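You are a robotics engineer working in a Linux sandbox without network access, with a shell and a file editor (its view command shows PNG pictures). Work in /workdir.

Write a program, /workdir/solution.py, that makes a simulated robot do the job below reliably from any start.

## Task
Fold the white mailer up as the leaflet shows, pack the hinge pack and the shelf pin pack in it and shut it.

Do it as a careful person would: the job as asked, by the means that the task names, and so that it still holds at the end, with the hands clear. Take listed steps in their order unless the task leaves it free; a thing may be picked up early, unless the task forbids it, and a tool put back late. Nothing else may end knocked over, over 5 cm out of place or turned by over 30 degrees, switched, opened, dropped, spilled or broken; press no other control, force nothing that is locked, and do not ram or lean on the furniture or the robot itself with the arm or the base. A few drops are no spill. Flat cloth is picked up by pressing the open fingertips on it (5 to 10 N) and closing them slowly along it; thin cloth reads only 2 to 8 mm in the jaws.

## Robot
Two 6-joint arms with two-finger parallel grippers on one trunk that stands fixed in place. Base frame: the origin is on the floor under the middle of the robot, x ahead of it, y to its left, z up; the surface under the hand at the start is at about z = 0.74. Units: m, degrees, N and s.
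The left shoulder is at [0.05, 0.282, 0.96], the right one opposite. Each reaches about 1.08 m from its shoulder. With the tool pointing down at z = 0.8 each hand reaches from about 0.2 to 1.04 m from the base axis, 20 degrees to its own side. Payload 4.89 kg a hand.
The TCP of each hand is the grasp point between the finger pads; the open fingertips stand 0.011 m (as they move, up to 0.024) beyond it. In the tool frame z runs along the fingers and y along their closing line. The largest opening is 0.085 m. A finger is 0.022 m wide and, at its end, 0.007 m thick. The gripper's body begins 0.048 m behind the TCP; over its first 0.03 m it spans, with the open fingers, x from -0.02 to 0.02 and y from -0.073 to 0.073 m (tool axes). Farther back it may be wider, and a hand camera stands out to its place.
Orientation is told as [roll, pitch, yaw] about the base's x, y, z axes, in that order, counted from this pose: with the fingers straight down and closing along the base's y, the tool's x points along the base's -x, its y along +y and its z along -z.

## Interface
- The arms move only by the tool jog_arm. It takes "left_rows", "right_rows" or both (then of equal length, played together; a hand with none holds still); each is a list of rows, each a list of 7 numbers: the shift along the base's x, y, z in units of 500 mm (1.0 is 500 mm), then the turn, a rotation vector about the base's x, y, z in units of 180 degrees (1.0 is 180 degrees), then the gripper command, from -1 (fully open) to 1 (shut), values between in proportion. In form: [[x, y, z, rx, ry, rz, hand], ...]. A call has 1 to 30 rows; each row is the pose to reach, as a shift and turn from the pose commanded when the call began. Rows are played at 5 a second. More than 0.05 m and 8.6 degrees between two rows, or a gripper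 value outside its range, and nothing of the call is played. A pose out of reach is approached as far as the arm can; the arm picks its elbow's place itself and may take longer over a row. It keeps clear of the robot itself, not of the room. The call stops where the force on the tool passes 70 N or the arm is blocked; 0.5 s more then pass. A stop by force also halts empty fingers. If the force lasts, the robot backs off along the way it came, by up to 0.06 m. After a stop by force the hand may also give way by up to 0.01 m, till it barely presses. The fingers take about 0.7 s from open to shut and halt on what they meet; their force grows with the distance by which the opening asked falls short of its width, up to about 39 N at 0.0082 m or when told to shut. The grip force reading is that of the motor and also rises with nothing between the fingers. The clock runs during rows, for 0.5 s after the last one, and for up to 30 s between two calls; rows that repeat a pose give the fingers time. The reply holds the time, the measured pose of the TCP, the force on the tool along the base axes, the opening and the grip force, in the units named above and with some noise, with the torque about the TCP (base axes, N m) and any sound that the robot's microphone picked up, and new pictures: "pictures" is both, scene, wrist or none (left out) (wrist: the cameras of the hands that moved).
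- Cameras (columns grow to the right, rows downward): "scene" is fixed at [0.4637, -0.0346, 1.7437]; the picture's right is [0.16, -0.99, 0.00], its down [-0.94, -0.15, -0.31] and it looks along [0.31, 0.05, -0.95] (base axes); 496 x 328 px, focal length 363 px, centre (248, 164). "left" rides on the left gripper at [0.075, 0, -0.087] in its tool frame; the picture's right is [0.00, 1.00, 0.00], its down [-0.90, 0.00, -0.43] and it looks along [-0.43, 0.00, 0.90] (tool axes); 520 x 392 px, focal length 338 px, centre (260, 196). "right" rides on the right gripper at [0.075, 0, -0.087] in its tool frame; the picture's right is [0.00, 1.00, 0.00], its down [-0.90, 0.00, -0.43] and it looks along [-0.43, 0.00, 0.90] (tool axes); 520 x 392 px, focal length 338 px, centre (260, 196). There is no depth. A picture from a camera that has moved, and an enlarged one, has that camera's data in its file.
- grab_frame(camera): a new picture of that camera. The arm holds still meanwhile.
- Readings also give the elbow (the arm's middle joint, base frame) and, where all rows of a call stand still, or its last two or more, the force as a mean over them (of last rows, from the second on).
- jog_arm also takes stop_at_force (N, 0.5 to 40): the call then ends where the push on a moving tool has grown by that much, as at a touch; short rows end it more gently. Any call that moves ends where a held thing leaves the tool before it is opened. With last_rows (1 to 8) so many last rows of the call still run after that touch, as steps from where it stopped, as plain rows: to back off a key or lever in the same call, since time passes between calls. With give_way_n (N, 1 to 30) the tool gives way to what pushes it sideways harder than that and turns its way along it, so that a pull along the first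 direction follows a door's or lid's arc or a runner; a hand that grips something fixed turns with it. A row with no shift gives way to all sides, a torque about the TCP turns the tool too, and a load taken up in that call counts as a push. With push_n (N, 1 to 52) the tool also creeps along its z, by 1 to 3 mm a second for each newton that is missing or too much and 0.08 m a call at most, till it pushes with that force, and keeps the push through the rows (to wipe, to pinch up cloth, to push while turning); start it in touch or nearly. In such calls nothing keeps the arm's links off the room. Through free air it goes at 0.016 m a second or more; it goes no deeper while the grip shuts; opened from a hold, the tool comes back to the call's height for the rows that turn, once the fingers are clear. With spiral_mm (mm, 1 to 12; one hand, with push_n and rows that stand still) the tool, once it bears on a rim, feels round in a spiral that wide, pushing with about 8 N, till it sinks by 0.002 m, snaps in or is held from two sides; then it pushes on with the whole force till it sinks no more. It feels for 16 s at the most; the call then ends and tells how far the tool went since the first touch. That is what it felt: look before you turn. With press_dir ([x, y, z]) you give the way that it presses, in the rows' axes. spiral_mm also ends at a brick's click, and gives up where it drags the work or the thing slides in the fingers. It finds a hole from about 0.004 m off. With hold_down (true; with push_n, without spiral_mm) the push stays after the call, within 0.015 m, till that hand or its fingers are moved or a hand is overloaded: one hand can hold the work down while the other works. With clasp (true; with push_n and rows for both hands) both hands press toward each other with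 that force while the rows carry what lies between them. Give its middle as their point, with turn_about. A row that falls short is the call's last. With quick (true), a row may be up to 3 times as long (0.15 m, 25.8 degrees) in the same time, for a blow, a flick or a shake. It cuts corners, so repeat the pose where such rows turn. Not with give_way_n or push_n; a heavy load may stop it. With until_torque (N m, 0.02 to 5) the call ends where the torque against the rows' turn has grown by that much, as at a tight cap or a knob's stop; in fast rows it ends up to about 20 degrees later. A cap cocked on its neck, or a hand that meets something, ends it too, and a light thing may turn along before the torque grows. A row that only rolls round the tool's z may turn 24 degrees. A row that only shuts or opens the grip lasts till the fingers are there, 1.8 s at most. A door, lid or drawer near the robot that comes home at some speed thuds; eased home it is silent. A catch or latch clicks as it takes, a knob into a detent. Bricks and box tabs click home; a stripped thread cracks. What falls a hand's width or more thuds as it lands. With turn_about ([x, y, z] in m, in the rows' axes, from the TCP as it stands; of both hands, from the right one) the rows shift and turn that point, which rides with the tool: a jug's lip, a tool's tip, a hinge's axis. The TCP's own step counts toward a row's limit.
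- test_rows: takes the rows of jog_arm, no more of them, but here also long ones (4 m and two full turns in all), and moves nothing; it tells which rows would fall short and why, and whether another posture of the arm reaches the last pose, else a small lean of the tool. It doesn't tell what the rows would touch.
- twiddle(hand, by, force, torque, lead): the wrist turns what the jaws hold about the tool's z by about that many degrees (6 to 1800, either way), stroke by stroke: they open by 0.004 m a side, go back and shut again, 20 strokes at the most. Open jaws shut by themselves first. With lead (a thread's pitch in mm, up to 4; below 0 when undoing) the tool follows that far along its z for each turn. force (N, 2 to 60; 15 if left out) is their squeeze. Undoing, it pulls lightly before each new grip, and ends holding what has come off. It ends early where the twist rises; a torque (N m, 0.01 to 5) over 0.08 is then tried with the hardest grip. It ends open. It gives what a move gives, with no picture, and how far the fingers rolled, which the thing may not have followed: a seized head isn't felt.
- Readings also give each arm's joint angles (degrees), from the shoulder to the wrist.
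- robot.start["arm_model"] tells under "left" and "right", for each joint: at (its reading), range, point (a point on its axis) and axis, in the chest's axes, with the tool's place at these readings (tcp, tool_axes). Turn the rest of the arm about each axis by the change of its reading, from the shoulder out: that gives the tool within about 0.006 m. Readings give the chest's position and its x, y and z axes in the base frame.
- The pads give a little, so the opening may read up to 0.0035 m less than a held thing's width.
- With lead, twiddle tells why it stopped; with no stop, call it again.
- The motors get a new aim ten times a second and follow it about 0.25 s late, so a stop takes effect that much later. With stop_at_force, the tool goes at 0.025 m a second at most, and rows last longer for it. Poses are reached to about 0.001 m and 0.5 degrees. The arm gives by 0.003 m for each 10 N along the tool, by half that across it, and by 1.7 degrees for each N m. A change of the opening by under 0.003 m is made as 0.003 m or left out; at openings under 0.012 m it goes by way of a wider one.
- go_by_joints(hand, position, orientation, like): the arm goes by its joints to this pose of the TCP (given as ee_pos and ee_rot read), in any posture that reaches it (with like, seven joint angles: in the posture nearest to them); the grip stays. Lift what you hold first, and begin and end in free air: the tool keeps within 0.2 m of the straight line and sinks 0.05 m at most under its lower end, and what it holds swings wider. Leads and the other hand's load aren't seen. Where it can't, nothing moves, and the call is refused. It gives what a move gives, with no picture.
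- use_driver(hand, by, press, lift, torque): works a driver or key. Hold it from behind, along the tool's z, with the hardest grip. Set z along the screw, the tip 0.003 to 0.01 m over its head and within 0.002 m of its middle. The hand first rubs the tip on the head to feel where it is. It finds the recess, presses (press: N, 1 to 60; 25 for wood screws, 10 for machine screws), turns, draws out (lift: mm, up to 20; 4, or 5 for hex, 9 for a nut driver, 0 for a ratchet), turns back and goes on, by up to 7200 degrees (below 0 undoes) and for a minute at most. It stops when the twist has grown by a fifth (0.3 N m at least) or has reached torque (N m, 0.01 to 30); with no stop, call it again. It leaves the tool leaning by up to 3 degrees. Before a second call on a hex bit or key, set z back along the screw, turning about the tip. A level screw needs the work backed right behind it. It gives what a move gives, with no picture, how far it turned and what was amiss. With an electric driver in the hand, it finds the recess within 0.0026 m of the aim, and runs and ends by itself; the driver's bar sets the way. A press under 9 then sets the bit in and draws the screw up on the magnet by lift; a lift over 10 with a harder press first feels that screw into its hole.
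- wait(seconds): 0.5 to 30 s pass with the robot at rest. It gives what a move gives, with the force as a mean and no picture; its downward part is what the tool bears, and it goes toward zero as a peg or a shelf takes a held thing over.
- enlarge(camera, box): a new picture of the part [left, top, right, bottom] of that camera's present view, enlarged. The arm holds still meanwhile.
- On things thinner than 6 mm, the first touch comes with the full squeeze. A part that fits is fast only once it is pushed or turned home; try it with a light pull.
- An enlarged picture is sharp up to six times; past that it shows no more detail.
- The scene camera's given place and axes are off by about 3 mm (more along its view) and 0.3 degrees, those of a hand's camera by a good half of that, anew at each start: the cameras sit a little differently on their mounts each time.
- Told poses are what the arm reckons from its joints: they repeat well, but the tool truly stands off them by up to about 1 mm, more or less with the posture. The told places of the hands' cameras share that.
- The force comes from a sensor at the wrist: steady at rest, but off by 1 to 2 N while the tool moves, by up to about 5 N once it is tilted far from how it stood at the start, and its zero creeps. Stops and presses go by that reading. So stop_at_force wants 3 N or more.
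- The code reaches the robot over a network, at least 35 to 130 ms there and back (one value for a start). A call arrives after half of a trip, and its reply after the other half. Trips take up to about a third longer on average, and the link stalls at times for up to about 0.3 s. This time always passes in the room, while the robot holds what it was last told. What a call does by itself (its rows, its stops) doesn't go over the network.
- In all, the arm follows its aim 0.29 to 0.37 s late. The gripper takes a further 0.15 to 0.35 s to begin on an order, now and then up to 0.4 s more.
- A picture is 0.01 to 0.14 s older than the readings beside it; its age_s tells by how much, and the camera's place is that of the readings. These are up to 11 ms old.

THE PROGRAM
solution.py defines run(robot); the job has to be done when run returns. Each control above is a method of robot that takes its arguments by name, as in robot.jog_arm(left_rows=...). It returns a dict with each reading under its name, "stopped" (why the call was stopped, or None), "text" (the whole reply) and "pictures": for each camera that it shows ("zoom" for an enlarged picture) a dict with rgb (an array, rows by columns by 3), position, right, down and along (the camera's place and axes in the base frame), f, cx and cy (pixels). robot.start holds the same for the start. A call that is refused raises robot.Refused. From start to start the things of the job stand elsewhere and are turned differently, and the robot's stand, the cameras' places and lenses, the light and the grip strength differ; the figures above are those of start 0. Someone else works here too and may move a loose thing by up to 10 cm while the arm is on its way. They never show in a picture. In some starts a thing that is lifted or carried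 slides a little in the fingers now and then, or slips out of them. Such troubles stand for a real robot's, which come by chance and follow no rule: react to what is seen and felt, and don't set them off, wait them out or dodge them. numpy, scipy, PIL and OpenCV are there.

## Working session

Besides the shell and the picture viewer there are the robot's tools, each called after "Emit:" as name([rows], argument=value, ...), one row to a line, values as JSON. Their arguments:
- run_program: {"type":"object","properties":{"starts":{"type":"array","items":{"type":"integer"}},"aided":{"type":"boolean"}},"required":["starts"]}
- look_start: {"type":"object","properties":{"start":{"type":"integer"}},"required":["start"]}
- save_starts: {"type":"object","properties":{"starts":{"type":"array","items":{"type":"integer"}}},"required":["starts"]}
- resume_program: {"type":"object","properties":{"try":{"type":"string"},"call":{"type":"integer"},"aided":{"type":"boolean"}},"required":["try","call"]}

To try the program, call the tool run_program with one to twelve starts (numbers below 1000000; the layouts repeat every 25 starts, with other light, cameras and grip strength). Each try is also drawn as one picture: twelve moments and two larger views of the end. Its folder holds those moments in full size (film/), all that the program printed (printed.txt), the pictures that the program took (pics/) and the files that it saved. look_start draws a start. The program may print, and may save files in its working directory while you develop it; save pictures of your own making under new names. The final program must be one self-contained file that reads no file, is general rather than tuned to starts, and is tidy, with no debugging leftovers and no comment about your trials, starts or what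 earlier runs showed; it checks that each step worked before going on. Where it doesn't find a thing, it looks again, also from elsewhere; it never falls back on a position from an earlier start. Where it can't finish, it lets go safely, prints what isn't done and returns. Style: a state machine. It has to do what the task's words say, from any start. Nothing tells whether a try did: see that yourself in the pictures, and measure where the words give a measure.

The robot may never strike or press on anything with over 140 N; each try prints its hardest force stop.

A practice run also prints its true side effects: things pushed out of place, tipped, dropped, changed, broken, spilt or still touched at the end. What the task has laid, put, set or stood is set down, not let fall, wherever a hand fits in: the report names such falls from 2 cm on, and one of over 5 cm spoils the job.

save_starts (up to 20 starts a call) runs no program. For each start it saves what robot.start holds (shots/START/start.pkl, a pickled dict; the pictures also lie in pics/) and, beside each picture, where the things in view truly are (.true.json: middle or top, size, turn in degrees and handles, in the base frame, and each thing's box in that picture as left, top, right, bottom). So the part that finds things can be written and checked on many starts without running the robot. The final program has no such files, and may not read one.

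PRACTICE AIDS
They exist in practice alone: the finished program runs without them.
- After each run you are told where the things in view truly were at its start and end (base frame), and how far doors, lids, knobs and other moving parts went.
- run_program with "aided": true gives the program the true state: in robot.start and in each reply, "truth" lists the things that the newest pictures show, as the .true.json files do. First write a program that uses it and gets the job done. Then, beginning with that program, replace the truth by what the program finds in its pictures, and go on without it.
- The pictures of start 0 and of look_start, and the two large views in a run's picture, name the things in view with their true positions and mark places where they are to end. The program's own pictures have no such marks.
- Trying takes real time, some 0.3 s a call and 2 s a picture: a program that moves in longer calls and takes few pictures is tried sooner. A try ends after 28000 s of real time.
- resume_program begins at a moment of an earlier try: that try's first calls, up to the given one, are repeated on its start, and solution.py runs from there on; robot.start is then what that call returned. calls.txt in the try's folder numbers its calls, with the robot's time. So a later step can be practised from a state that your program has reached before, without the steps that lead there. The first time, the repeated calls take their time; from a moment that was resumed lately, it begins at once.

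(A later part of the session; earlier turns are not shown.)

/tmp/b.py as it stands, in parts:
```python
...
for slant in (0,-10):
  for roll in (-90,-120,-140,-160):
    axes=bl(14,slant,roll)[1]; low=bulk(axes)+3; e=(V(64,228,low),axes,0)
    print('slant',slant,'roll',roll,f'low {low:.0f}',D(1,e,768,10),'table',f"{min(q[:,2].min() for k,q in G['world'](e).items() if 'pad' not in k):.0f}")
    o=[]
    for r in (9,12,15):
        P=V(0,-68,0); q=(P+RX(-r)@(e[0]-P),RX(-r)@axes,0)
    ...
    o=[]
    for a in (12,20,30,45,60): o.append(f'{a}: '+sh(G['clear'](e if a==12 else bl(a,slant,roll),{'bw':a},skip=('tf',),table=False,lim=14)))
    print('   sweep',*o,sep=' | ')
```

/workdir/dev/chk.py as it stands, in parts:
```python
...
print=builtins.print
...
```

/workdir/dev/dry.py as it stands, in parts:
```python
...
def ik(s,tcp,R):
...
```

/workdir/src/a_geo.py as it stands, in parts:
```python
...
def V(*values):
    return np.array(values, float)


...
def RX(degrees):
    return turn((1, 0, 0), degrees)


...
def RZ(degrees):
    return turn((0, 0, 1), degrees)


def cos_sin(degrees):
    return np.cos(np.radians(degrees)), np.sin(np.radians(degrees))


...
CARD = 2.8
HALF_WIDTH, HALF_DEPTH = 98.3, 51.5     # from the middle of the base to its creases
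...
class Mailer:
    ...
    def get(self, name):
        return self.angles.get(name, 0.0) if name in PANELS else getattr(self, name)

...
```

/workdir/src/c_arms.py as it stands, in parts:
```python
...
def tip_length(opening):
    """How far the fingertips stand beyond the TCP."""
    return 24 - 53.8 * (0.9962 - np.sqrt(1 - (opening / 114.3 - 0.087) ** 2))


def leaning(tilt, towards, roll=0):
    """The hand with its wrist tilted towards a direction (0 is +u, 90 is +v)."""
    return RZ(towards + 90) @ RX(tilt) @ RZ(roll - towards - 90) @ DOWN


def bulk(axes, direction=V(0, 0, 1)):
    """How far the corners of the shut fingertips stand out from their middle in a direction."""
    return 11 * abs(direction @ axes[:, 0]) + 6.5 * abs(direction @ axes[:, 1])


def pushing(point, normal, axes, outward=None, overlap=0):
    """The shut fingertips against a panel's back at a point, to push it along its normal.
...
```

```bash
cd /workdir && sed -i 's/for roll in (-90,-120,-140,-160)/for roll,U in ((-135,73),(-145,70),(-145,73),(-145,76))/; s/e=(V(64,228,low)/e=(V(U,228,low)/; s/for r in (9,12,15)/for r in (9,12,15,18)/; s/for a in (12,20,30,45,60)/for a in (12,20,30)/' /tmp/b.py && python3 /tmp/b.py
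```

```text
slant 0 roll -135 low 13 D839 j-135 table 12
   rocked | tf:pad-=6 rlw:link-=10 | rlw:link-=8 tf:link-=13 | rlw:link-=7 | rlw:link-=6
   sweep | 12: lid:pad-=12 | 20: tf:link-=9 lid:pad-=11 | 30: tf:link-=10 lid:pad-=12
slant 0 roll -145 low 13 D839 j-145 table 9
   rocked | tf:pad-=6 lid:link-=12 rlw:link-=12 | tf:link-=9 rlw:link-=10 lid:link-=12 | rlw:link-=10 tf:link-=13 | rlw:link-=11
   sweep | 12: lid:pad-=10 tf:link-=12 | 20: tf:link-=10 lid:pad-=11 | 30: tf:link-=11 lid:pad-=13
slant 0 roll -145 low 13 D839 j-145 table 9
   rocked | tf:pad-=7 rlw:link-=13 | rlw:link-=11 tf:link-=12 | rlw:link-=11 | rlw:link-=11
   sweep | 12: lid:pad-=11 | 20: tf:link-=10 lid:pad-=11 | 30: tf:link-=11 lid:pad-=13
slant 0 roll -145 low 13 D838 j-144 table 9
   rocked | tf:pad-=9 | rlw:link-=12 | rlw:link-=12 | rlw:link-=12
   sweep | 12: lid:pad-=12 | 20: tf:link-=10 lid:pad-=11 | 30: tf:link-=11 lid:pad-=13
slant -10 roll -135 low 14 D806 j-144 table 14
   rocked | rlw:link-=1 tf:pad-=5 lid:link-=11 | rlw:link-=0 lid:link-=9 tf:link-=11 | rlw:link-=0 lid:link-=11 | rlw:link-=0
   sweep | 12: rlw:link-=9 lid:pad-=9 | 20: lid:pad-=6 tf:link-=8 rlw:link-=11 | 30: tf:link-=9 lid:pad-=10
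slant -10 roll -145 low 13 D807 j-154 table 12
   rocked | rlw:link-=4 tf:pad-=4 lid:link-=8 | rlw:link-=0 lid:link-=7 tf:link-=8 | rlw:link-=0 lid:link-=10 tf:link-=11 | rlw:link-=0 lid:link-=13
   sweep | 12: lid:pad-=6 rlw:link-=9 tf:link-=12 | 20: lid:link-=7 tf:link-=9 rlw:link-=11 | 30: tf:link-=9 lid:pad-=11
slant -10 roll -145 low 13 D806 j-154 table 12
   rocked | rlw:link-=4 tf:pad-=6 lid:link-=11 | rlw:link-=1 lid:link-=9 tf:link-=11 | rlw:link-=0 lid:link-=12 tf:link-=14 | rlw:link-=0
   sweep | 12: lid:pad-=7 rlw:link-=10 | 20: lid:link-=7 tf:link-=9 rlw:link-=11 | 30: tf:link-=9 lid:pad-=11
slant -10 roll -145 low 13 D806 j-153 table 12
   rocked | rlw:link-=5 tf:pad-=8 lid:link-=13 | rlw:link-=1 lid:link-=12 tf:link-=14 | rlw:link-=0 | rlw:link-=0
   sweep | 12: lid:pad-=9 rlw:link-=11 | 20: lid:link-=7 tf:link-=9 rlw:link-=11 | 30: tf:link-=9 lid:pad-=11
```

```bash
cd /workdir && cat > /tmp/b2.py <<'EOF'
G={}; exec(open('/workdir/dev/chk.py').read(),G)
__name__='x'; exec(open('/workdir/dev/dry.py').read())
import itertools
def K(s,e,x,y=0):
    F=RZ(-90); R=F@e[1]; return ik(s,V(x,y,740)+F@V(*e[0])-R[:,2]*tip_length(e[2]),R)
res=[]
for tilt,slant,roll,U in itertools.product((42,47,52,58),(-8,-10,-12,-14),(-135,-145,-155,-170,10,25),(72,)):
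    axes=leaning(tilt,slant,roll); e=(V(U,228,bulk(axes)+3),axes,0); k=K(1,e,768,10)
    if not 798<k[0]<811 or abs(k[2])>168: continue
    o={}
    for r in (10,13,16):
        P=V(0,-68,0); q=(P+RX(-r)@(e[0]-P),RX(-r)@axes,0)
        for (a,b),v in G['clear'](q,{},table=False,lim=20).items(): o[b]=min(o.get(b,99),v)
    tb=min(q[:,2].min() for n,q in G['world'](e).items() if 'pad' not in n)
    res.append((min(min(o.values(),default=20),tb),tilt,slant,roll,U,round(k[0]),round(k[2]),{a:round(b) for a,b in o.items()},round(tb)))
for r in sorted(res,key=lambda r:-r[0])[:14]: print(*r[1:])
EOF
python3 /tmp/b2.py
```

```text
58 -12 10 72 802 0 {'lid': 6, 'tf': 11, 'rlw': 9} 4
58 -10 10 72 807 1 {'lid': 7, 'tf': 12, 'rlw': 11} 3
52 -10 10 72 809 2 {'lid': 3, 'tf': 6, 'rlw': 10} 13
52 -10 25 72 809 17 {'lid': 4, 'tf': 4, 'rlw': 3} 15
52 -10 -155 72 809 -163 {'lid': 4, 'tf': 4, 'rlw': 3} 15
58 -10 25 72 807 16 {'lid': 8, 'tf': 10, 'rlw': 3} 8
58 -10 -155 72 807 -164 {'lid': 8, 'tf': 10, 'rlw': 3} 9
52 -12 10 72 803 1 {'lid': 2, 'tf': 6, 'rlw': 9} 13
47 -12 10 72 807 2 {'lid': 2, 'tf': 1, 'rlw': 8} 18
52 -14 10 72 798 0 {'lid': 1, 'tf': 5, 'rlw': 7} 13
52 -12 -155 72 803 -164 {'tf': 4, 'lid': 4, 'rlw': 0} 15
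52 -12 25 72 803 16 {'lid': 4, 'tf': 4, 'rlw': 0} 15
42 -14 -135 72 807 -144 {'tf': 0, 'lid': 0, 'rlw': 0} 26
42 -14 -145 72 807 -154 {'tf': 0, 'lid': 0, 'rlw': 0} 26
```

```bash
cd /workdir && cat > /tmp/b.py <<'EOF'
G={}; exec(open('/workdir/dev/chk.py').read(),G)
__name__='x'; exec(open('/workdir/dev/dry.py').read())
def D(s,e,x,y=0):
    F=RZ(-90); R=F@e[1]; k=ik(s,V(x,y,740)+F@V(*e[0])-R[:,2]*tip_length(e[2]),R); return f'D{k[0]:.0f} j{k[2]:.0f}'
def bl(angle,slant,roll):
    axes = leaning(np.interp(angle, [25, 60, 120], [56, 45, 30]), np.interp(angle, [25, 70], [slant, 0]), roll)
    c, s = cos_sin(angle)
    radius, u = np.interp(angle, [115, 145], [175, 140]), np.interp(angle, [115, 145], [64, 45])
    return pushing(V(u, HALF_DEPTH + radius * c, CARD / 2 + radius * s), V(0, -s, c), axes, V(1, 0, 0), 19)[:3]
sh=lambda c:G['show'](c)
left=(V(0,-24,13),leaning(65,-97,-7),0)
for slant,roll in ((0,-90),(0,12),(-10,12)):
    axes=bl(14,slant,roll)[1]; low=bulk(axes)+3; e=(V(70,228,low),axes,0)
    print('slant',slant,'roll',roll,f'low {low:.0f}',D(1,e,768,10),'table',f"{min(q[:,2].min() for k,q in G['world'](e).items() if 'pad' not in k):.0f}",'flat',sh(G['clear']((V(110,228,low),axes,0),{},table=False,lim=25)))
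    o=[]
    for r in (9,12,15,18):
        P=V(0,-68,0); q=(P+RX(-r)@(e[0]-P),RX(-r)@axes,0)
        o.append(sh(G['clear'](q,{},table=False,lim=14)))
    print('   rocked',*o,sep=' | ')
    for a in (14,20,30,45,60,75,90,105,120,130,146):
        q=e if a==14 else bl(a,slant,roll)
        print('   ',a,q[0],D(1,q,768,10),sh(G['clear'](q,{'bw':a},skip=('tf',),lim=14,other=left)))
EOF
python3 /tmp/b.py
```

```text
slant 0 roll -90 low 12 D839 j-91 table 19 flat 
   rocked | rlw:link-=1 tf:pad-=9 lid:link-=10 | rlw:link-=0 tf:link-=14 | rlw:link-=0 | rlw:link-=5
    14 [ 70. 228.  12.] D839 j-91 rlw:link-=5 tf:link-=10 lid:link-=13 other:hand=230
    20 [ 64. 224.  38.] D835 j-91 tf:link+=8 rlw:link-=11 other:hand=231
    30 [ 64. 215.  68.] D826 j-92 tf:link-=8 other:hand=234
    45 [ 64. 192. 109.] D807 j-93 tf:link-=8 other:hand=229
    60 [ 64. 157. 143.] D780 j-94 tf:link-=9 other:hand=214
    75 [ 64. 111. 167.] D745 j-95 tf:link-=12 other:hand=196
    90 [ 64.  59. 176.] D702 j-97 other:hand=174
    105 [ 64.  15. 173.] D665 j-98 other:hand=149
    120 [ 61. -25. 153.] D631 j-100 lid:pad+=12 other:hand=112
    130 [ 54. -42. 128.] D611 j-101 lid:pad-=3 tf:link-=14 other:hand=81
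    146 [ 45. -59.  88.] D591 j-102 lid:pad-=0 other:hand=37
slant 0 roll 12 low 10 D840 j11 table 5 flat lid:pad+=25
   rocked | tf:link+=10 lid:link+=11 | tf:link+=9 lid:link+=11 | tf:link+=13 | 
    14 [ 70. 228.  10.] D840 j11 table:link-=5 tf:link+=10 lid:link+=13 other:hand=218
    20 [ 64. 223.  42.] D834 j11 tf:link+=9 lid:pad+=14 other:hand=219
    30 [ 64. 214.  70.] D825 j10 tf:link+=8 other:hand=225
    45 [ 64. 192. 108.] D807 j9 tf:link+=7 other:hand=225
    60 [ 64. 159. 142.] D782 j8 tf:link+=8 other:hand=213
    75 [ 64. 116. 165.] D748 j7 tf:link+=11 other:hand=197
    90 [ 64.  65. 176.] D707 j5 other:hand=176
    105 [ 64.  18. 174.] D668 j4 other:hand=150
    120 [ 61. -23. 154.] D632 j2 other:hand=113
    130 [ 54. -41. 129.] D612 j1 lid:pad-=6 other:hand=82
    146 [ 45. -59.  88.] D591 j0 lid:pad-=0 other:hand=36
slant -10 roll 12 low 11 D808 j3 table 7 flat lid:pad+=24
   rocked | lid:link+=5 tf:pad+=7 rlw:link+=9 | lid:link+=3 tf:link+=7 rlw:link+=9 | lid:link+=7 rlw:link+=9 tf:link+=11 | rlw:link+=11 lid:link+=11
    14 [ 70. 228.  11.] D808 j3 lid:link+=7 table:link-=7 tf:link+=9 rlw:link+=10 other:hand=200
    20 [ 64. 223.  42.] D801 j3 tf:link+=9 lid:link+=11 other:hand=200
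    30 [ 64. 214.  69.] D795 j4 tf:link+=8 other:hand=208
    45 [ 64. 192. 108.] D789 j6 tf:link+=6 other:hand=224
    60 [ 64. 159. 141.] D775 j7 tf:link+=7 other:hand=213
    75 [ 64. 116. 165.] D748 j7 tf:link+=11 other:hand=197
    90 [ 64.  65. 176.] D707 j5 other:hand=176
    105 [ 64.  18. 174.] D668 j4 other:hand=150
    120 [ 61. -23. 154.] D632 j2 other:hand=113
    130 [ 54. -41. 129.] D612 j1 lid:pad-=6 other:hand=82
    146 [ 45. -59.  88.] D591 j0 lid:pad-=0 other:hand=36
```

```bash
cd /workdir && ls -la . src dev && cat mk.sh sm.sh && wc -l src/*.py
```

```text
.:
total 144
drwxr-xr-x  9 agent agent  4096 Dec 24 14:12 .
drwxr-xr-x 22 root  root   4096 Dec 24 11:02 ..
drwxr-xr-x  2 agent agent  4096 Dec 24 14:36 __pycache__
drwxr-xr-x  2 agent agent  4096 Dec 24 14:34 dev
-rw-r--r--  1 agent agent  1317 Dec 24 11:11 geo.py
-rwxr-xr-x  1 agent agent   108 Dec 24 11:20 lg.sh
-rwxr-xr-x  1 agent agent   168 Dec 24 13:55 mk.sh
-rw-r--r--  1 agent agent   622 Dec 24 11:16 mont.py
drwxr-xr-x  2 agent agent  4096 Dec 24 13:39 pics
-rw-r--r--  1 agent agent   773 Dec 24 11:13 rect.py
-rw-r--r--  1 agent agent   855 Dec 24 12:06 rect2.py
drwxr-xr-x 53 agent agent  4096 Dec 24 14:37 runs
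drwxr-xr-x 70 agent agent  4096 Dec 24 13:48 shots
-rwxr-xr-x  1 agent agent   354 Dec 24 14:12 sm.sh
-rw-r--r--  1 agent agent 74149 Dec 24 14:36 solution.py
drwxr-xr-x  2 agent agent  4096 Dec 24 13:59 src
drwxr-xr-x  3 agent agent  4096 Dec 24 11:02 start0
-rw-r--r--  1 agent agent   714 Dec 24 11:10 tab.py

dev:
total 160
drwxr-xr-x 2 agent agent 4096 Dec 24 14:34 .
drwxr-xr-x 9 agent agent 4096 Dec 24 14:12 ..
-rw-r--r-- 1 agent agent 4532 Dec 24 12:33 chk.py
-rw-r--r-- 1 agent agent 3103 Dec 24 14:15 dry.py
-rw-r--r-- 1 agent agent  965 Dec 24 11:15 e1.py
-rw-r--r-- 1 agent agent 2219 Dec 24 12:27 e10.py
-rw-r--r-- 1 agent agent 1531 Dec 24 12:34 e11.py
-rw-r--r-- 1 agent agent  581 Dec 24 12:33 e12.py
-rw-r--r-- 1 agent agent  149 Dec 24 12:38 e13.py
-rw-r--r-- 1 agent agent 1014 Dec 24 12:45 e14.py
-rw-r--r-- 1 agent agent  105 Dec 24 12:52 e15.py
-rw-r--r-- 1 agent agent  372 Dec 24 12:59 e16.py
-rw-r--r-- 1 agent agent  173 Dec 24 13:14 e17.py
-rw-r--r-- 1 agent agent  275 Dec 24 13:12 e18.py
-rw-r--r-- 1 agent agent  206 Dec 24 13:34 e19.py
-rw-r--r-- 1 agent agent 1561 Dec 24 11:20 e2.py
-rw-r--r-- 1 agent agent 1107 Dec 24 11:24 e3.py
-rw-r--r-- 1 agent agent  707 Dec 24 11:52 e4.py
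-rw-r--r-- 1 agent agent 1346 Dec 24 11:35 e5.py
-rw-r--r-- 1 agent agent 1004 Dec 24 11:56 e6.py
-rw-r--r-- 1 agent agent  921 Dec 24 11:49 e7.py
-rw-r--r-- 1 agent agent 1305 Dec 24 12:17 e8.py
-rw-r--r-- 1 agent agent 1227 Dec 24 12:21 e9.py
-rw-r--r-- 1 agent agent 6243 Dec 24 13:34 lib.py
-rw-r--r-- 1 agent agent  490 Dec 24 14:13 lk.py
-rw-r--r-- 1 agent agent 1650 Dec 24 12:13 model.py
-rw-r--r-- 1 agent agent 5541 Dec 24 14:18 overlay.py
-rw-r--r-- 1 agent agent 1274 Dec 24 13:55 s1.py
-rw-r--r-- 1 agent agent 8882 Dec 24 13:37 steps.py
-rw-r--r-- 1 agent agent 1013 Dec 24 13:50 t1.py
-rw-r--r-- 1 agent agent   15 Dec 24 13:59 tr.py
-rw-r--r-- 1 agent agent    1 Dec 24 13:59 vis.py
-rw-r--r-- 1 agent agent 1362 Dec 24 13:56 vt.py
-rw-r--r-- 1 agent agent 1434 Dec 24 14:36 x.py
-rw-r--r-- 1 agent agent  530 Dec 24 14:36 x1.py

src:
total 88
drwxr-xr-x 2 agent agent  4096 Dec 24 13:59 .
drwxr-xr-x 9 agent agent  4096 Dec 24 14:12 ..
-rw-r--r-- 1 agent agent  6191 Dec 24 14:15 a_geo.py
-rw-r--r-- 1 agent agent 17778 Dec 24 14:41 b_vision.py
-rw-r--r-- 1 agent agent  9077 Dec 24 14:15 c_arms.py
-rw-r--r-- 1 agent agent 12870 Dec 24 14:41 d_folds.py
-rw-r--r-- 1 agent agent 22882 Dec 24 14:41 e_job.py
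#!/bin/bash
cd /workdir
if [ -z "$1" ]; then cat src/*.py > solution.py; else cat src/*.py dev/overlay.py dev/$1.py > solution.py; fi
python3 -m py_compile solution.py
#!/bin/bash
# summary of the newest runs
cd /workdir; n=${1:-$(ls runs | sort -V | tail -1 | cut -c1-3)}
for d in runs/${n}_start${2:-*}; do echo "== $d"; grep -hE "${3:-^(BEGIN|LOOK|PACK|PRINT)|FELLSHORT}" $(find $d -name log.txt) | sed -E 's/np.float64//g; s/array//g; s/  +/ /g' | cut -c1-${W:-170}; grep -A12 Traceback $d/printed.txt | tail -5; done
  155 src/a_geo.py
  343 src/b_vision.py
  208 src/c_arms.py
  248 src/d_folds.py
  486 src/e_job.py
 1440 total
```

```bash
cd /workdir && cat src/a_geo.py src/c_arms.py
```

```text
"""Folds the white mailer as its leaflet shows, packs both packs into it and shuts it.

Lengths are in mm, angles in degrees. The mailer's own frame has its origin under the
middle of the base, u to the right, v towards the lid and z up. A hand's pose is
(fingertips, axes, opening) in that frame.
"""
import re
from contextlib import suppress

import cv2
import numpy as np
from scipy.optimize import least_squares
from scipy.spatial.transform import Rotation


# ---------------------------------------------------------------- geometry

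def V(*values):
    return np.array(values, float)


def turn(axis, degrees):
    axis = np.asarray(axis, float)
    return Rotation.from_rotvec(axis / np.linalg.norm(axis) * np.radians(degrees)).as_matrix()


def RX(degrees):
    return turn((1, 0, 0), degrees)


def RY(degrees):
    return turn((0, 1, 0), degrees)


def RZ(degrees):
    return turn((0, 0, 1), degrees)


def cos_sin(degrees):
    return np.cos(np.radians(degrees)), np.sin(np.radians(degrees))


def wrap(degrees, period=360):
    return (degrees + period / 2) % period - period / 2


def inside(points, polygon):
    """Which of the points (n x 2) lie in the polygon."""
    a = np.asarray(polygon, float)
    b = np.roll(a, -1, 0)
    x, y = points[:, :1], points[:, 1:2]
    rise = np.where(b[:, 1] == a[:, 1], 1e-9, b[:, 1] - a[:, 1])
    crossed = ((a[:, 1] > y) != (b[:, 1] > y)) & (x < a[:, 0] + (y - a[:, 1]) * (b[:, 0] - a[:, 0]) / rise)
    return crossed.sum(1) % 2 == 1


# ---------------------------------------------------------------- the things

TABLE_Z = 740.0
CARD = 2.8
HALF_WIDTH, HALF_DEPTH = 98.3, 51.5     # from the middle of the base to its creases
EAR_CREASE, WING_CREASE, LID_DEPTH = 94.9, 87.1, 99.8
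LID_CREASE = V(0, HALF_DEPTH, 54.2)     # once the back wall stands
BLANK_MIDDLE, BLANK_RADIUS = V(0, 45, 0), 230
SIDES = {-1: 'left', 1: 'right'}
PACKS = {'hinge pack': V(70, 40, 18), 'shelf pin pack': V(60, 36, 18)}


def make_panels():
    """name -> (parent, point on the crease, direction away from it, outline on the flat blank)"""
    def mirrored(half):
        return half + [(-u, v) for u, v in half[::-1] if u]

    panels = {
        'base': (None, None, None, mirrored([(98.3, -51.5), (98.3, 51.5)])),
        'front wall': ('base', (0, -51.5), (0, -1), mirrored(
            [(0, -93.6), (5.5, -95.2), (9.5, -99.1), (11, -104.6), (96, -104.6), (96, -51.5)])),
        'back wall': ('base', (0, 51.5), (0, 1), mirrored([(96, 51.5), (96, 105)])),
        'lid': ('back wall', (0, 104.3), (0, 1), mirrored([(88.1, 104.3), (88.1, 205.1)])),
        'tuck flap': ('lid', (0, 204.1), (0, 1), mirrored(
            [(82.8, 204.1), (82.8, 230), (81.1, 238.4), (76.4, 245.6), (69.2, 250.3), (60.8, 252)]))}
    ear = [(94.9, 55), (138.7, 55), (142.7, 59), (142.7, 86.8), (117.7, 101.3), (94.9, 103)]
    for s, side in SIDES.items():
        for name, parent, crease, outline in (
                ('front ear', 'front wall', 94.9, [(u, -v) for u, v in ear]),
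                ('back ear', 'back wall', 94.9, ear),
                ('outer wall', 'base', 98.3, [(98.3, -53.2), (152.6, -53.2), (152.6, 53.2), (98.3, 53.2)]),
                ('wall top', f'{side} outer wall', 151.3,
                 [(151.3, -49.2), (158.1, -48.9), (158.1, 48.9), (151.3, 49.2)]),
                ('inner wall', f'{side} wall top', 158.1,
                 [(158.1, -48.9), (209.7, -45.9), (209.7, -10), (212.7, -8), (212.7, 8), (209.7, 10),
                  (209.7, 45.9), (158.1, 48.9)]),
                ('lid wing', 'lid', 87.1,
                 [(87.1, 107.7), (96, 109), (103, 112.5), (110, 118), (117, 127), (124, 137), (131.3, 150),
                  (131.3, 182.7), (87.1, 197.7)])):
            panels[f'{side} {name}'] = (parent, (s * crease, 0), (s, 0), [(s * u, v) for u, v in outline])
    return panels


def make_rim(panels):
    """Points along the panels' borders: panel number, place, outward normal, and whether the border is a cut."""
    number, places, normals = [], [], []
    for i, (_, _, _, outline) in enumerate(panels.values()):
        for a, b in zip(V(*outline), np.roll(outline, -1, 0)):
            length = np.linalg.norm(b - a)
            count = int(length / 5)
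            normal = V(b[1] - a[1], a[0] - b[0]) / length
            if inside(((a + b) / 2 + normal * 0.5)[None], outline)[0]:
                normal = -normal
            for k in range(count):
                number.append(i)
                places.append(a + (b - a) * (k + 0.5) / count)
                normals.append(normal)
    places, normals = np.array(places), np.array(normals)
    joined = np.any([inside(places + 0.6 * normals, panel[3]) for panel in panels.values()], 0)
    return np.array(number), places, np.c_[normals, np.zeros(len(normals))], ~joined


PANELS = make_panels()
RIM_PANEL, RIM_PLACE, RIM_NORMAL, RIM_CUT = make_rim(PANELS)


class Mailer:
    """Where the mailer lies and how far each of its creases is folded."""

    def __init__(self, x, y, yaw, z=TABLE_Z, angles=None):
        self.x, self.y, self.yaw, self.z = x, y, yaw, z
        self.angles = dict(angles or {})

    def origin(self):
        return V(self.x, self.y, self.z)

    def get(self, name):
        return self.angles.get(name, 0.0) if name in PANELS else getattr(self, name)

    def changed(self, values):
        other = Mailer(self.x, self.y, self.yaw, self.z, self.angles)
        for name, value in values.items():
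            if name in PANELS:
                other.angles[name] = value
            else:
                setattr(other, name, value)
        return other

    def placed(self):
        """For each panel, the turn and the shift from the flat blank into the base frame."""
        place = {'base': (RZ(self.yaw), self.origin())}
        for name, (parent, point, away, _) in PANELS.items():
            if parent:
                fold, crease = turn((away[1], -away[0], 0), self.get(name)), V(*point, CARD / 2)
                axes, shift = place[parent]
                place[name] = (axes @ fold, axes @ (crease - fold @ crease) + shift)
        return np.array([p[0] for p in place.values()]), np.array([p[1] for p in place.values()])


# ---------------------------------------------------------------- moving

class Failed(Exception):
    """A step did not come out as it should."""


class OutOfReach(Failed):
    """A hand did not get to its place."""


class GivenUp(Exception):
    """The job cannot be finished."""


TOOL_AT_ZERO = np.diag([-1.0, 1.0, -1.0])
DOWN = RZ(90) @ TOOL_AT_ZERO    # fingers down, closing along u, camera towards the robot
CAMERA_PLACE = V(75, 0, -111)   # in the tool's axes, from the shut fingertips
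WIDE = 85


def to(tip=None, axes=None, opening=None, speed=None):
    """A waypoint; what is left out stays as it is."""
    return tip, axes, opening, speed


STILL = [to()]


def tip_length(opening):
    """How far the fingertips stand beyond the TCP."""
    return 24 - 53.8 * (0.9962 - np.sqrt(1 - (opening / 114.3 - 0.087) ** 2))


def leaning(tilt, towards, roll=0):
    """The hand with its wrist tilted towards a direction (0 is +u, 90 is +v)."""
    return RZ(towards + 90) @ RX(tilt) @ RZ(roll - towards - 90) @ DOWN


def bulk(axes, direction=V(0, 0, 1)):
    """How far the corners of the shut fingertips stand out from their middle in a direction."""
    return 11 * abs(direction @ axes[:, 0]) + 6.5 * abs(direction @ axes[:, 1])


def pushing(point, normal, axes, outward=None, overlap=0):
    """The shut fingertips against a panel's back at a point, to push it along its normal.

    Where the fingers lie across the panel's border, outward leads to it and overlap is its distance.
    """
    shank = -axes[:, 2]
    across_border = overlap * max(0, normal @ shank) / max(shank @ outward, 0.3) if overlap else 0
    return to(point - normal * (bulk(axes, normal) + across_border + CARD / 2), axes, 0)


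def looking(eye, target, roll=0):
    """The pose that puts the camera at eye, with the target in the part of its picture that the fingers leave free."""
    gaze = (V(*target) - eye) / np.linalg.norm(V(*target) - eye)
    x = np.cross(RZ(roll) @ DOWN[:, 1], gaze)
    x /= np.linalg.norm(x)
    axes = np.column_stack([x, np.cross(gaze, x), gaze]) @ RY(13.5)
    return to(eye - axes @ CAMERA_PLACE, axes, 0)


def gripper_shape(opening, whole):
    """Convex parts round the fingers (or the whole gripper), in the tool's axes from the fingertips."""
    def slab(half_width, outline):
        return V(*[(x, y, -back) for x in (-half_width, half_width) for y, back in outline])

    h = opening / 2
    finger = [(h - 2, -2), (h + 9, -2), (h + 16, 38), (h - 2, 42)]
    links = [(h, 40), (h + 16, 37), (h + 34, 48), (66 + h / 4, 85), (40, 110), (0, 100)]
    parts = [slab(width, [(s * y, back) for y, back in outline])
             for s in SIDES for width, outline in ((13.5, finger), (18, links))]
    if whole:
        parts += [slab(48, [(-48, 90), (48, 90), (-60, 330), (60, 330)]),
                  slab(32, [(-26, 90), (26, 90), (-26, 145), (26, 145)]) + (70, 0, 0)]
    return parts


class Arms:
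    """Both arms, moved along waypoints in a work frame. A hand is -1 (left) or 1 (right)."""

    def __init__(self, robot):
        self.robot, self.reply = robot, robot.start
        self.origin, self.axes = V(0, 0, TABLE_Z), RZ(-90)
        self.aim = {s: (*self.measured(s), self.opening(s)) for s in SIDES}
        self.clicks = 0

    def call(self, control, **arguments):
        try:
            reply = getattr(self.robot, control)(**arguments)
        except self.robot.Refused as refusal:
            raise Failed(f'the robot refused a call: {refusal}')
        if 'left_ee_pos' in reply:
            self.reply = reply
        self.clicks += 'click' in str(reply.get('heard'))
        return reply

    def work_at(self, origin, yaw):
        self.origin, self.axes = V(*origin), RZ(yaw)

    def measured(self, s):
        turned = Rotation.from_euler('xyz', self.reply[SIDES[s] + '_ee_rot'], degrees=True).as_matrix()
        return 1000 * V(*self.reply[SIDES[s] + '_ee_pos']), turned @ TOOL_AT_ZERO

    def opening(self, s):
        return 1000 * self.reply[SIDES[s] + '_gripper_width']

    def local(self, tcp, axes, opening):
        return (tcp + axes[:, 2] * tip_length(opening) - self.origin) @ self.axes, self.axes.T @ axes, opening

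    def tip(self, s):
        """Where the fingertips are."""
        return self.local(*self.measured(s), self.opening(s))[0]

    def pose(self, s):
        """The pose that the hand was last told."""
        return self.local(*self.aim[s])

    def follow(self, s):
        """Takes the pose that the hand has as the one it was told."""
        self.aim[s] = (*self.measured(s), self.aim[s][2])

    def grippers(self, camera):
        """The grippers' parts as that camera may see them, in the base frame."""
        parts = []
        for s, side in SIDES.items():
            tcp, axes = self.measured(s)
            tip = tcp + axes[:, 2] * tip_length(self.opening(s))
            parts += [tip + part @ axes.T for part in gripper_shape(self.opening(s), side != camera)]
        return parts

    def path(self, s, waypoints, speed, turn_rate=40):
        """The poses of the TCP in the base frame, five to a second."""
        poses, now = [], self.pose(s)
        for *goal, own_speed in waypoints:
            tip, axes, opening = now
            now = [old if new is None else new for old, new in zip(now, goal)]
            shift, swing = V(*now[0]) - tip, Rotation.from_matrix(now[1] @ axes.T).as_rotvec()
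            seconds = max((np.linalg.norm(shift) + 24 * np.linalg.norm(swing)) / (own_speed or speed),
                          np.degrees(np.linalg.norm(swing)) / turn_rate, abs(now[2] - opening) / 125)
            count = max(1, int(np.ceil(5 * seconds - 1e-6)))
            for t in np.arange(1, count + 1) / count:
                turned = self.axes @ Rotation.from_rotvec(swing * t).as_matrix() @ axes
                width = opening + (now[2] - opening) * t
                poses.append((self.origin + self.axes @ (tip + shift * t) - turned[:, 2] * tip_length(width),
                              turned, width))
            now[0] = V(*now[0])
        return poses

    def rows(self, s, poses):
        tcp, axes, _ = self.aim[s]
        return [[*map(float, (place - tcp) / 500),
                 *map(float, Rotation.from_matrix(turned @ axes.T).as_rotvec() / np.pi),
                 float(np.clip(1 - 2 * opening / WIDE, -1, 1))] for place, turned, opening in poses]

    def move_both(self, ways, speed=220, **options):
        """Takes each hand through its waypoints. True if a touch that was asked for ended the move."""
        paths = {s: self.path(s, way, speed) for s, way in ways.items()}
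        length = max(map(len, paths.values()))
        paths = {s: path + path[-1:] * (length - len(path)) for s, path in paths.items()}
        done = 0
        while done < length:
            end = min(length, done + 30)
            while end > done + 1 and any(Rotation.from_matrix(pose[1] @ self.aim[s][1].T).magnitude() > 2.9
                                         for s in paths for pose in paths[s][done:end]):
                end -= 1
            rows = {SIDES[s] + '_rows': self.rows(s, paths[s][done:end]) for s in paths}
            stopped = self.call('jog_arm', **rows, **options)['stopped']
            slid_off = bool(stopped) and 'left the tool' in stopped
            if slid_off:
                row = re.search(r'row (\d+)', stopped)
                end = min(end, done + max(1, int(row.group(1)))) if row else end
            short = [s for s in paths if np.linalg.norm(self.measured(s)[0] - paths[s][end - 1][0]) > 22]
            for s in paths:
                self.aim[s] = paths[s][end - 1]
                if stopped or short or 'push_n' in options:
                    self.follow(s)
            if short and not stopped and 'push_n' not in options:
                raise OutOfReach('a hand did not get to its place')
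            if stopped and not slid_off:
                if 'stop_at_force' in options:
                    return True
                raise Failed(f'a move was stopped: {stopped}')
            done = min(end, length - 1) if slid_off and end > done + 1 else end
        return False

    def move(self, s, waypoints, speed=220, **options):
        return self.move_both({s: waypoints}, speed, **options)

    def reaches(self, s, waypoints):
        reply = self.call('test_rows', **{SIDES[s] + '_rows': self.rows(s, self.path(s, waypoints, 5000, 5000))})
        return 'fall short' not in reply['text']

    def wait(self, seconds):
        self.call('wait', seconds=seconds)

    def hold_down(self, s, u, v, axes):
        """Presses the card on the table, and keeps pressing while the other hand works."""
        self.move(s, [to((u, v, CARD + bulk(axes) + 3), axes, 0)], 120)
        self.move(s, STILL * 5, push_n=22, hold_down=True, press_dir=[0, 0, -1])
        if abs(self.tip(s)[2] - bulk(axes) - CARD) > 6:
            raise Failed('the mailer is not under the hand')

    def lift_off(self, s, shift):
        self.move(s, [to(self.pose(s)[0] + shift)] + STILL * 2, 200)
        self.follow(s)
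```

```bash
cd /workdir && cat src/d_folds.py
```

```text
# ---------------------------------------------------------------- the folds, in the mailer's frame
# Card springs back by two fifths of a fold, so each crease is bent well past its right angle and held there.

def behind_lid(angle, slant):
    """The right hand behind the lid, while that is still in line with the back wall."""
    axes = leaning(np.interp(angle, [25, 60, 120], [58, 45, 30]), np.interp(angle, [25, 70], [slant, 0]), -90)
    c, s = cos_sin(angle)
    radius, u = np.interp(angle, [115, 145], [175, 140]), np.interp(angle, [115, 145], [64, 45])
    return pushing(V(u, HALF_DEPTH + radius * c, CARD / 2 + radius * s), V(0, -s, c), axes, V(1, 0, 0), 19)


def fold_back_wall(arms, angle):
    """Pressing on the overhanging front rocks the lid up, so that a finger can get under it."""
    slant = np.interp(arms.origin[0], [700, 770], [0, -10])
    holding, rocking = leaning(65, -97, -7), leaning(35, -125)
    if angle < 12:
        axes = behind_lid(14, slant)[1]
        low, on_card = bulk(axes) + 3, CARD + bulk(rocking)
        arms.move_both({-1: [to((-25, -92, 60), rocking, 0), to((-25, -92, on_card + 3))],
                        1: [to((150, 60, 170), axes, 0), to((110, 228, 80)), to((110, 228, low))]})
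        arms.move(-1, [to((-25, -92, on_card - 8))] + STILL, 20)
        arms.move(1, [to((64, 228, low))], 200)
        arms.move(-1, [to((-25, -92, on_card + 6), speed=60), to((-15, -70, 40)), to((0, -24, 40), holding)])
    else:
        tip, axes, *_ = behind_lid(angle - 10, slant)
        arms.move_both({-1: [to((0, -24, 40), holding, 0)],
                        1: [to((200, tip[1], 220), axes, 0), to((170, *tip[1:])), to(tip)]})
    arms.hold_down(-1, 0, -24, holding)
    arms.move(1, [behind_lid(a, slant) for a in (20, 30, 45, 60, 75, 90, 105, 120, 130, 140, 146) if a > angle], 150)
    arms.wait(6)
    back = [behind_lid(a, slant) for a in (130, 115, 100, 85, 72)]
    arms.move(1, back + [to(back[-1][0] + (70, 0, 20))], 200)
    arms.lift_off(-1, (0, 0, 15))


def behind_front_wall(angle, first_tilt):
    axes = leaning(np.interp(angle, [30, 60, 110], [first_tilt, 38, 24]),
                   np.interp(angle, [30, 60, 110], [-135, -145, -180]))
    c, s = cos_sin(angle)
    up_the_wall = V(0, -c, s)
    point = V(-26, -HALF_DEPTH, CARD / 2) + up_the_wall * np.interp(angle, [60, 120], [38, 42])
    return pushing(point, V(0, s, c), axes, up_the_wall, 10)


def fold_front_wall(arms, angle):
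    """The front wall overhangs the table, so the left hand lifts it from below; near the trunk it leans less."""
    tilt = np.interp(arms.origin[0], [575, 615], [42, 48])
    holding = RY(28) @ DOWN
    start = max(0, angle - 12)
    tip, axes, *_ = behind_front_wall(start, tilt)
    tip = tip - (0, 0, 4)
    arms.move_both({-1: [to((-45, -130, 70), axes, 0)], 1: [to((70, 5, 150), holding, 0), to((40, 15, 60))]})
    arms.hold_down(1, 30, 20, holding)
    arms.move(-1, [to((tip[0] - 8, -130, tip[2])), to(tip, speed=100)], 150)
    way = [a for a in (0, 15, 30, 45, 60, 75, 90, 105, 120, 130, 136, 142) if a >= start]
    arms.move(-1, [behind_front_wall(a, tilt) for a in way], 70)
    arms.wait(6)
    back = [behind_front_wall(a, tilt) for a in (130, 115, 100, 85, 70)]
    arms.move(-1, back + [to(back[-1][0] + (0, -5, 35))], 100)
    arms.lift_off(1, (10, 0, 20))


def take_front_wall(arms, s, angle, height, place):
    """Hand s holds the front wall upright and slides the mailer to a place. The other hand gets ready."""
    top, there = (-HALF_DEPTH - radius * cos_sin(angle)[0] for radius in (45, height))
    axes, ready = leaning(20, 90 - 90 * s, 90 * s), to((-170 * s, -20, 150), RY(-45 * s) @ DOWN, 0)
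    arms.move_both({s: [to((60 * s, top, 110), axes, 32), to((45 * s, top, 70))], -s: [ready]})
    if arms.move(s, [to((30 * s, there, height))], stop_at_force=15):
        raise Failed('the fingers did not get astride the front wall')
    holding = V(30 * s, -HALF_DEPTH, height)
    arms.move(s, [to(opening=0)] + STILL * 2 + [to(holding)] + STILL, 100)
    if not 1.5 < arms.opening(s) < 5.5:
        raise Failed('the front wall is not between the fingers')
    arms.work_at(place.origin(), place.yaw)
    arms.move_both({s: [to(holding, axes), to(holding - (0, 0, 1.5))] + STILL, -s: [ready]}, 100)


def leave_front_wall(arms, s):
    tip = arms.pose(s)[0]
    arms.move(s, [to(tip + (0, 0, 1.5)), to(opening=30), to(), to(tip + (20 * s, 0, 55)),
                  to(tip + (80 * s, 0, 85), opening=0)], 200)


def behind_ear(s, end, angle, wall_lean):
    """end is -1 for the front ear, 1 for the back one; its wall leans outward by wall_lean."""
    wall = RX(-end * wall_lean)
    c, sn = cos_sin(angle)
    point = V(s * EAR_CREASE, end * HALF_DEPTH, CARD / 2) + wall @ V(34 * s * c, -34 * end * sn, 16)
    return pushing(point, wall @ V(-s * sn, -end * c, 0), RY(45 * s) @ DOWN)


def fold_ear(arms, s, end, wall_lean):
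    tip, axes, *_ = behind_ear(s, end, -12, wall_lean)
    arms.move(s, [to((185 * s, 0, 90), axes, 0), to((185 * s, 10 * end, 30)), to((185 * s, *tip[1:])), to(tip)], 200)
    arms.move(s, [behind_ear(s, end, angle, wall_lean) for angle in range(0, 166, 15)], 100)
    arms.wait(2)
    back = [behind_ear(s, end, angle, wall_lean) for angle in (145, 125, 105, 85)]
    arms.move(s, back + [to(back[-1][0] + (40 * s, 0, 5)), to((185 * s, 0, 60))], 120)


def square_walls(arms, s):
    """Hand s grips both ears of its side and draws them down, which sets the front and back wall upright."""
    u = EAR_CREASE * s
    arms.move(s, [to((140 * s, -20, 90), RX(30) @ DOWN, 26), to((u, -18, 75)), to((u, 11, 27), speed=80), to(),
                  to(opening=0)] + STILL * 3, 200)
    if not 1.5 < arms.opening(s) < 10:
        raise Failed('the ears are not between the fingers')
    arms.move(s, [to((u, 9, 14)), to((u, 5, 2)), to((u, 4.5, -4))] + STILL * 3, 15)
    arms.move(s, [to((u, 4.5, arms.tip(s)[2] - 1))] + STILL)


ASTRIDE = RX(48) @ DOWN     # astride a side wall; pushed down, the palm bears on the wall's top


def behind_outer_wall(s, angle):
    c, sn = cos_sin(angle)
    outward = V(s * c, 0, sn)
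    return pushing(V(s * HALF_WIDTH, -5, CARD / 2) + 92 * outward, V(-s * sn, 0, c),
                   RY(s * np.interp(angle, [20, 100], [48, 25])) @ DOWN, outward, 19)


def behind_inner_wall(s, angle):
    c, sn = cos_sin(angle)
    point = V(s * (HALF_WIDTH - 4 * angle / 90 - 39 * sn), angle / 4 - 5, 54.4 + 39 * c)
    axes = RY(s * np.interp(angle, [10, 70], [25, 0])) @ RX(np.interp(angle, [10, 80], [0, 48])) @ DOWN
    return pushing(point, V(-s * c, 0, -sn), axes)


def jaws(s, inner, outer, z, speed=None):
    """Astride side s, with the pads at these distances from the mailer's middle."""
    return to((s * (inner + outer) / 2, np.interp(z, [30, 60], [26, 15]), z), ASTRIDE, outer - inner, speed)


def raise_side(arms, s):
    """The other hand rocks the mailer so that hand s gets under its side, which it lifts and bends over the ears."""
    arms.follow(-s)
    tip, axes, _ = arms.pose(-s)
    pivot, rock = V(-100 * s, 0, 0), RY(-11 * s)
    arms.move_both({-s: [to(pivot + rock @ (tip + (0, 0, 2) - pivot), rock @ axes)],
                    s: [to((200 * s, -5, 110), RY(48 * s) @ DOWN, 0), to((240 * s, -5, 60)), to((240 * s, -5, 14))]}, 200)
    arms.move(s, [to((188 * s, -5, 14))], 200)
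    arms.move_both({-s: [to(tip, axes)], s: [behind_outer_wall(s, 25)]}, 60)
    arms.move(s, [behind_outer_wall(s, angle) for angle in (40, 55, 70, 85, 100)], 100)
    arms.move(s, [behind_inner_wall(s, angle) for angle in (20, 35, 50, 65, 80)], 60)
    inner, _, z = arms.pose(s)[0] * (s, 1, 1)
    arms.move(s, [jaws(s, inner, inner + 52, z)] + STILL, 14)
    arms.move(s, [jaws(s, inner, inner + 52, 47, 40)])


def lock_side(arms, s):
    """Squeezes the inner wall against the outer one and pushes it down until its tab clicks into the slot."""
    u = EAR_CREASE * s
    for _ in range(3):
        clicks = arms.clicks
        arms.move(s, [jaws(s, 60, 103, 33), jaws(s, 64, 102, 22)], 25)
        arms.move(s, [jaws(s, 84, 101, 24, 15), to((u, 26, 26), opening=0, speed=10)] + STILL * 3)
        if arms.opening(s) < 11:
            arms.move(s, [to((u, 26, 3))] + STILL * 2, 20)
            arms.move(s, [to(opening=20)] + STILL * 2)
            arms.move(s, [to((u, 26, 3))] + STILL * 2, 15)
        arms.move(s, [to((u, 26, 25), opening=26)], 40)
        if arms.clicks > clicks:
            return
    raise Failed(f'the {SIDES[s]} tab did not click home')


def take_side_wall(arms, s):
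    arms.move(s, [to((EAR_CREASE * s, 15, 25)), to(opening=0)] + STILL * 3, 100)
    if not 6 < arms.opening(s) < 12:
        raise Failed(f'the {SIDES[s]} wall is not between the fingers')


def leave_side_wall(arms, s):
    arms.follow(s)
    tip = arms.pose(s)[0]
    arms.move(s, [to(opening=26), to(), to(tip + (0, -30, 60)), to(tip + (60 * s, -30, 95), opening=0)], 200)


def behind_wing(s, angle, lid):
    """The lid gives way to the push, and the finger follows it."""
    c, sn = cos_sin(angle)
    leaned = RX(lid + 10 * c * np.clip(angle / 20, 0, 1))
    point = LID_CREASE + leaned @ V(s * (WING_CREASE + 33 * c), -33 * sn, 52)
    return pushing(point, leaned @ V(-s * sn, -c, 0), RY(50 * s) @ RX(np.interp(angle, [90, 165], [0, 12])) @ DOWN)


def fold_wing(arms, s, lid):
    tip, axes, *_ = behind_wing(s, -15, lid)
    arms.move(s, [to((175 * s, 0, 115), axes, 0), to((175 * s, *tip[1:])), to(tip)], 200)
    arms.move(s, [behind_wing(s, angle, lid) for angle in range(0, 166, 15)], 100)
    arms.wait(5)
    back = [behind_wing(s, angle, lid) for angle in (145, 125, 105, 85)]
    arms.move(s, back + [to(back[-1][0] + (50 * s, 0, 5))], 100)


def on_tuck_flap(lid, flap):
    turned = RX(lid + flap)
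    return to(LID_CREASE + RX(lid) @ V(-40, 0, LID_DEPTH) + turned @ V(0, 0, 24), turned @ RY(-22) @ RZ(-90) @ DOWN)


def fold_tuck_flap(arms, lid, flap):
    """The left hand grips the flap and turns it; the lid is leaned back meanwhile to leave the hand room."""
    tip, axes, *_ = on_tuck_flap(lid, flap)
    arms.move(-1, [to((-150, 0, 230), axes, 40), to(tip - 55 * axes[:, 2]), to(tip, speed=100), to(opening=0)]
              + STILL * 3, 200)
    if not 1.5 < arms.opening(-1) < 5.5:
        raise Failed('the tuck flap is not between the fingers')
    way = (0, 15), (0, 30), (-3, 45), (-8, 60), (-15, 75), (-22, 90), (-30, 105), (-38, 118)
    arms.move(-1, [on_tuck_flap(*angles) for angles in way if angles[1] > flap], 100)
    arms.wait(4)
    way = (-25, 100), (-10, 85), (5, 72), (12, 66), (5, 66)
    arms.move(-1, [on_tuck_flap(*angles) for angles in way] + [to(opening=30), to()], 100)
    tip, axes, _ = arms.pose(-1)
    arms.move(-1, [to(tip - 45 * axes[:, 2])], 200)


def over_tuck_crease(lid, flap, down_the_flap=30, tilt=0):
    """The open fingers astride the tuck flap's crease: one tip on the flap, the other on the lid."""
    closing, flap_back, lid_back = (RX(angle)[:, 1] for angle in (tilt, lid + flap, lid))
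    front = LID_CREASE + RX(lid) @ V(0, 0, LID_DEPTH) + RX(lid + flap) @ V(0, CARD / 2, down_the_flap)
    front[2] += max(0, 6.5 * flap_back @ closing) / max(flap_back[2], 0.3)
    opening = min(46, ((LID_CREASE - front) @ lid_back + CARD / 2) / (closing @ lid_back))
    return to(front + closing * opening / 2, RX(tilt) @ RZ(-90) @ DOWN, opening)


def on_lid(lid, from_crease=20, opening=40):
    """The rear one of the open fingers on the lid."""
    return to(LID_CREASE + RX(lid) @ V(0, CARD / 2, LID_DEPTH - from_crease) - (0, opening / 2, 0),
              RZ(-90) @ DOWN, opening)


def shut_lid(arms, lid):
    """The left hand brings the lid down and steers the flap inside the front wall; the right one backs the box."""
    backing = RZ(23) @ RY(55) @ RZ(179) @ DOWN
    round_the_side = [to((190, -20, 150), RY(20) @ DOWN, 0), to((190, 60, 110), RY(30) @ RZ(-90) @ DOWN),
                      to((160, 86, 80), backing), to((30, 80, 30))]
    arms.move(1, round_the_side + [to((30, HALF_DEPTH + bulk(backing, V(0, 1, 0)), 30), speed=60)])
    way = [step for step in ((-10, 55), (0, 65), (10, 72), (20, 75), (30, 75), (40, 75)) if step[0] > lid - 22]
    way = [over_tuck_crease(*step, tilt=np.interp(step[0], [-10, 20], [10, 0])) for step in way + [(50, 76)]]
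    arms.move(-1, [to((-30, -20, 235), way[0][1], 46), to(way[0][0] + (0, 0, 25))], 200)
    arms.move(-1, way + STILL, 60)
    arms.move(-1, [over_tuck_crease(*step) for step in ((50, 92, 29, 8), (50, 113, 28, 16), (58, 115, 27, 22))] + STILL, 25)
    arms.move(-1, [over_tuck_crease(*step) for step in ((64, 114, 25, 25), (71, 107, 23, 25))] + STILL, 25)
    arms.move(-1, [on_lid(73, 25)] + [on_lid(angle) for angle in (80, 86, 90, 93)] + STILL * 5, 25)
    arms.move(-1, [to(arms.pose(-1)[0] + (0, 0, 25), speed=25), to((-60, -60, 200))])
    arms.move(1, round_the_side[::-1])
```

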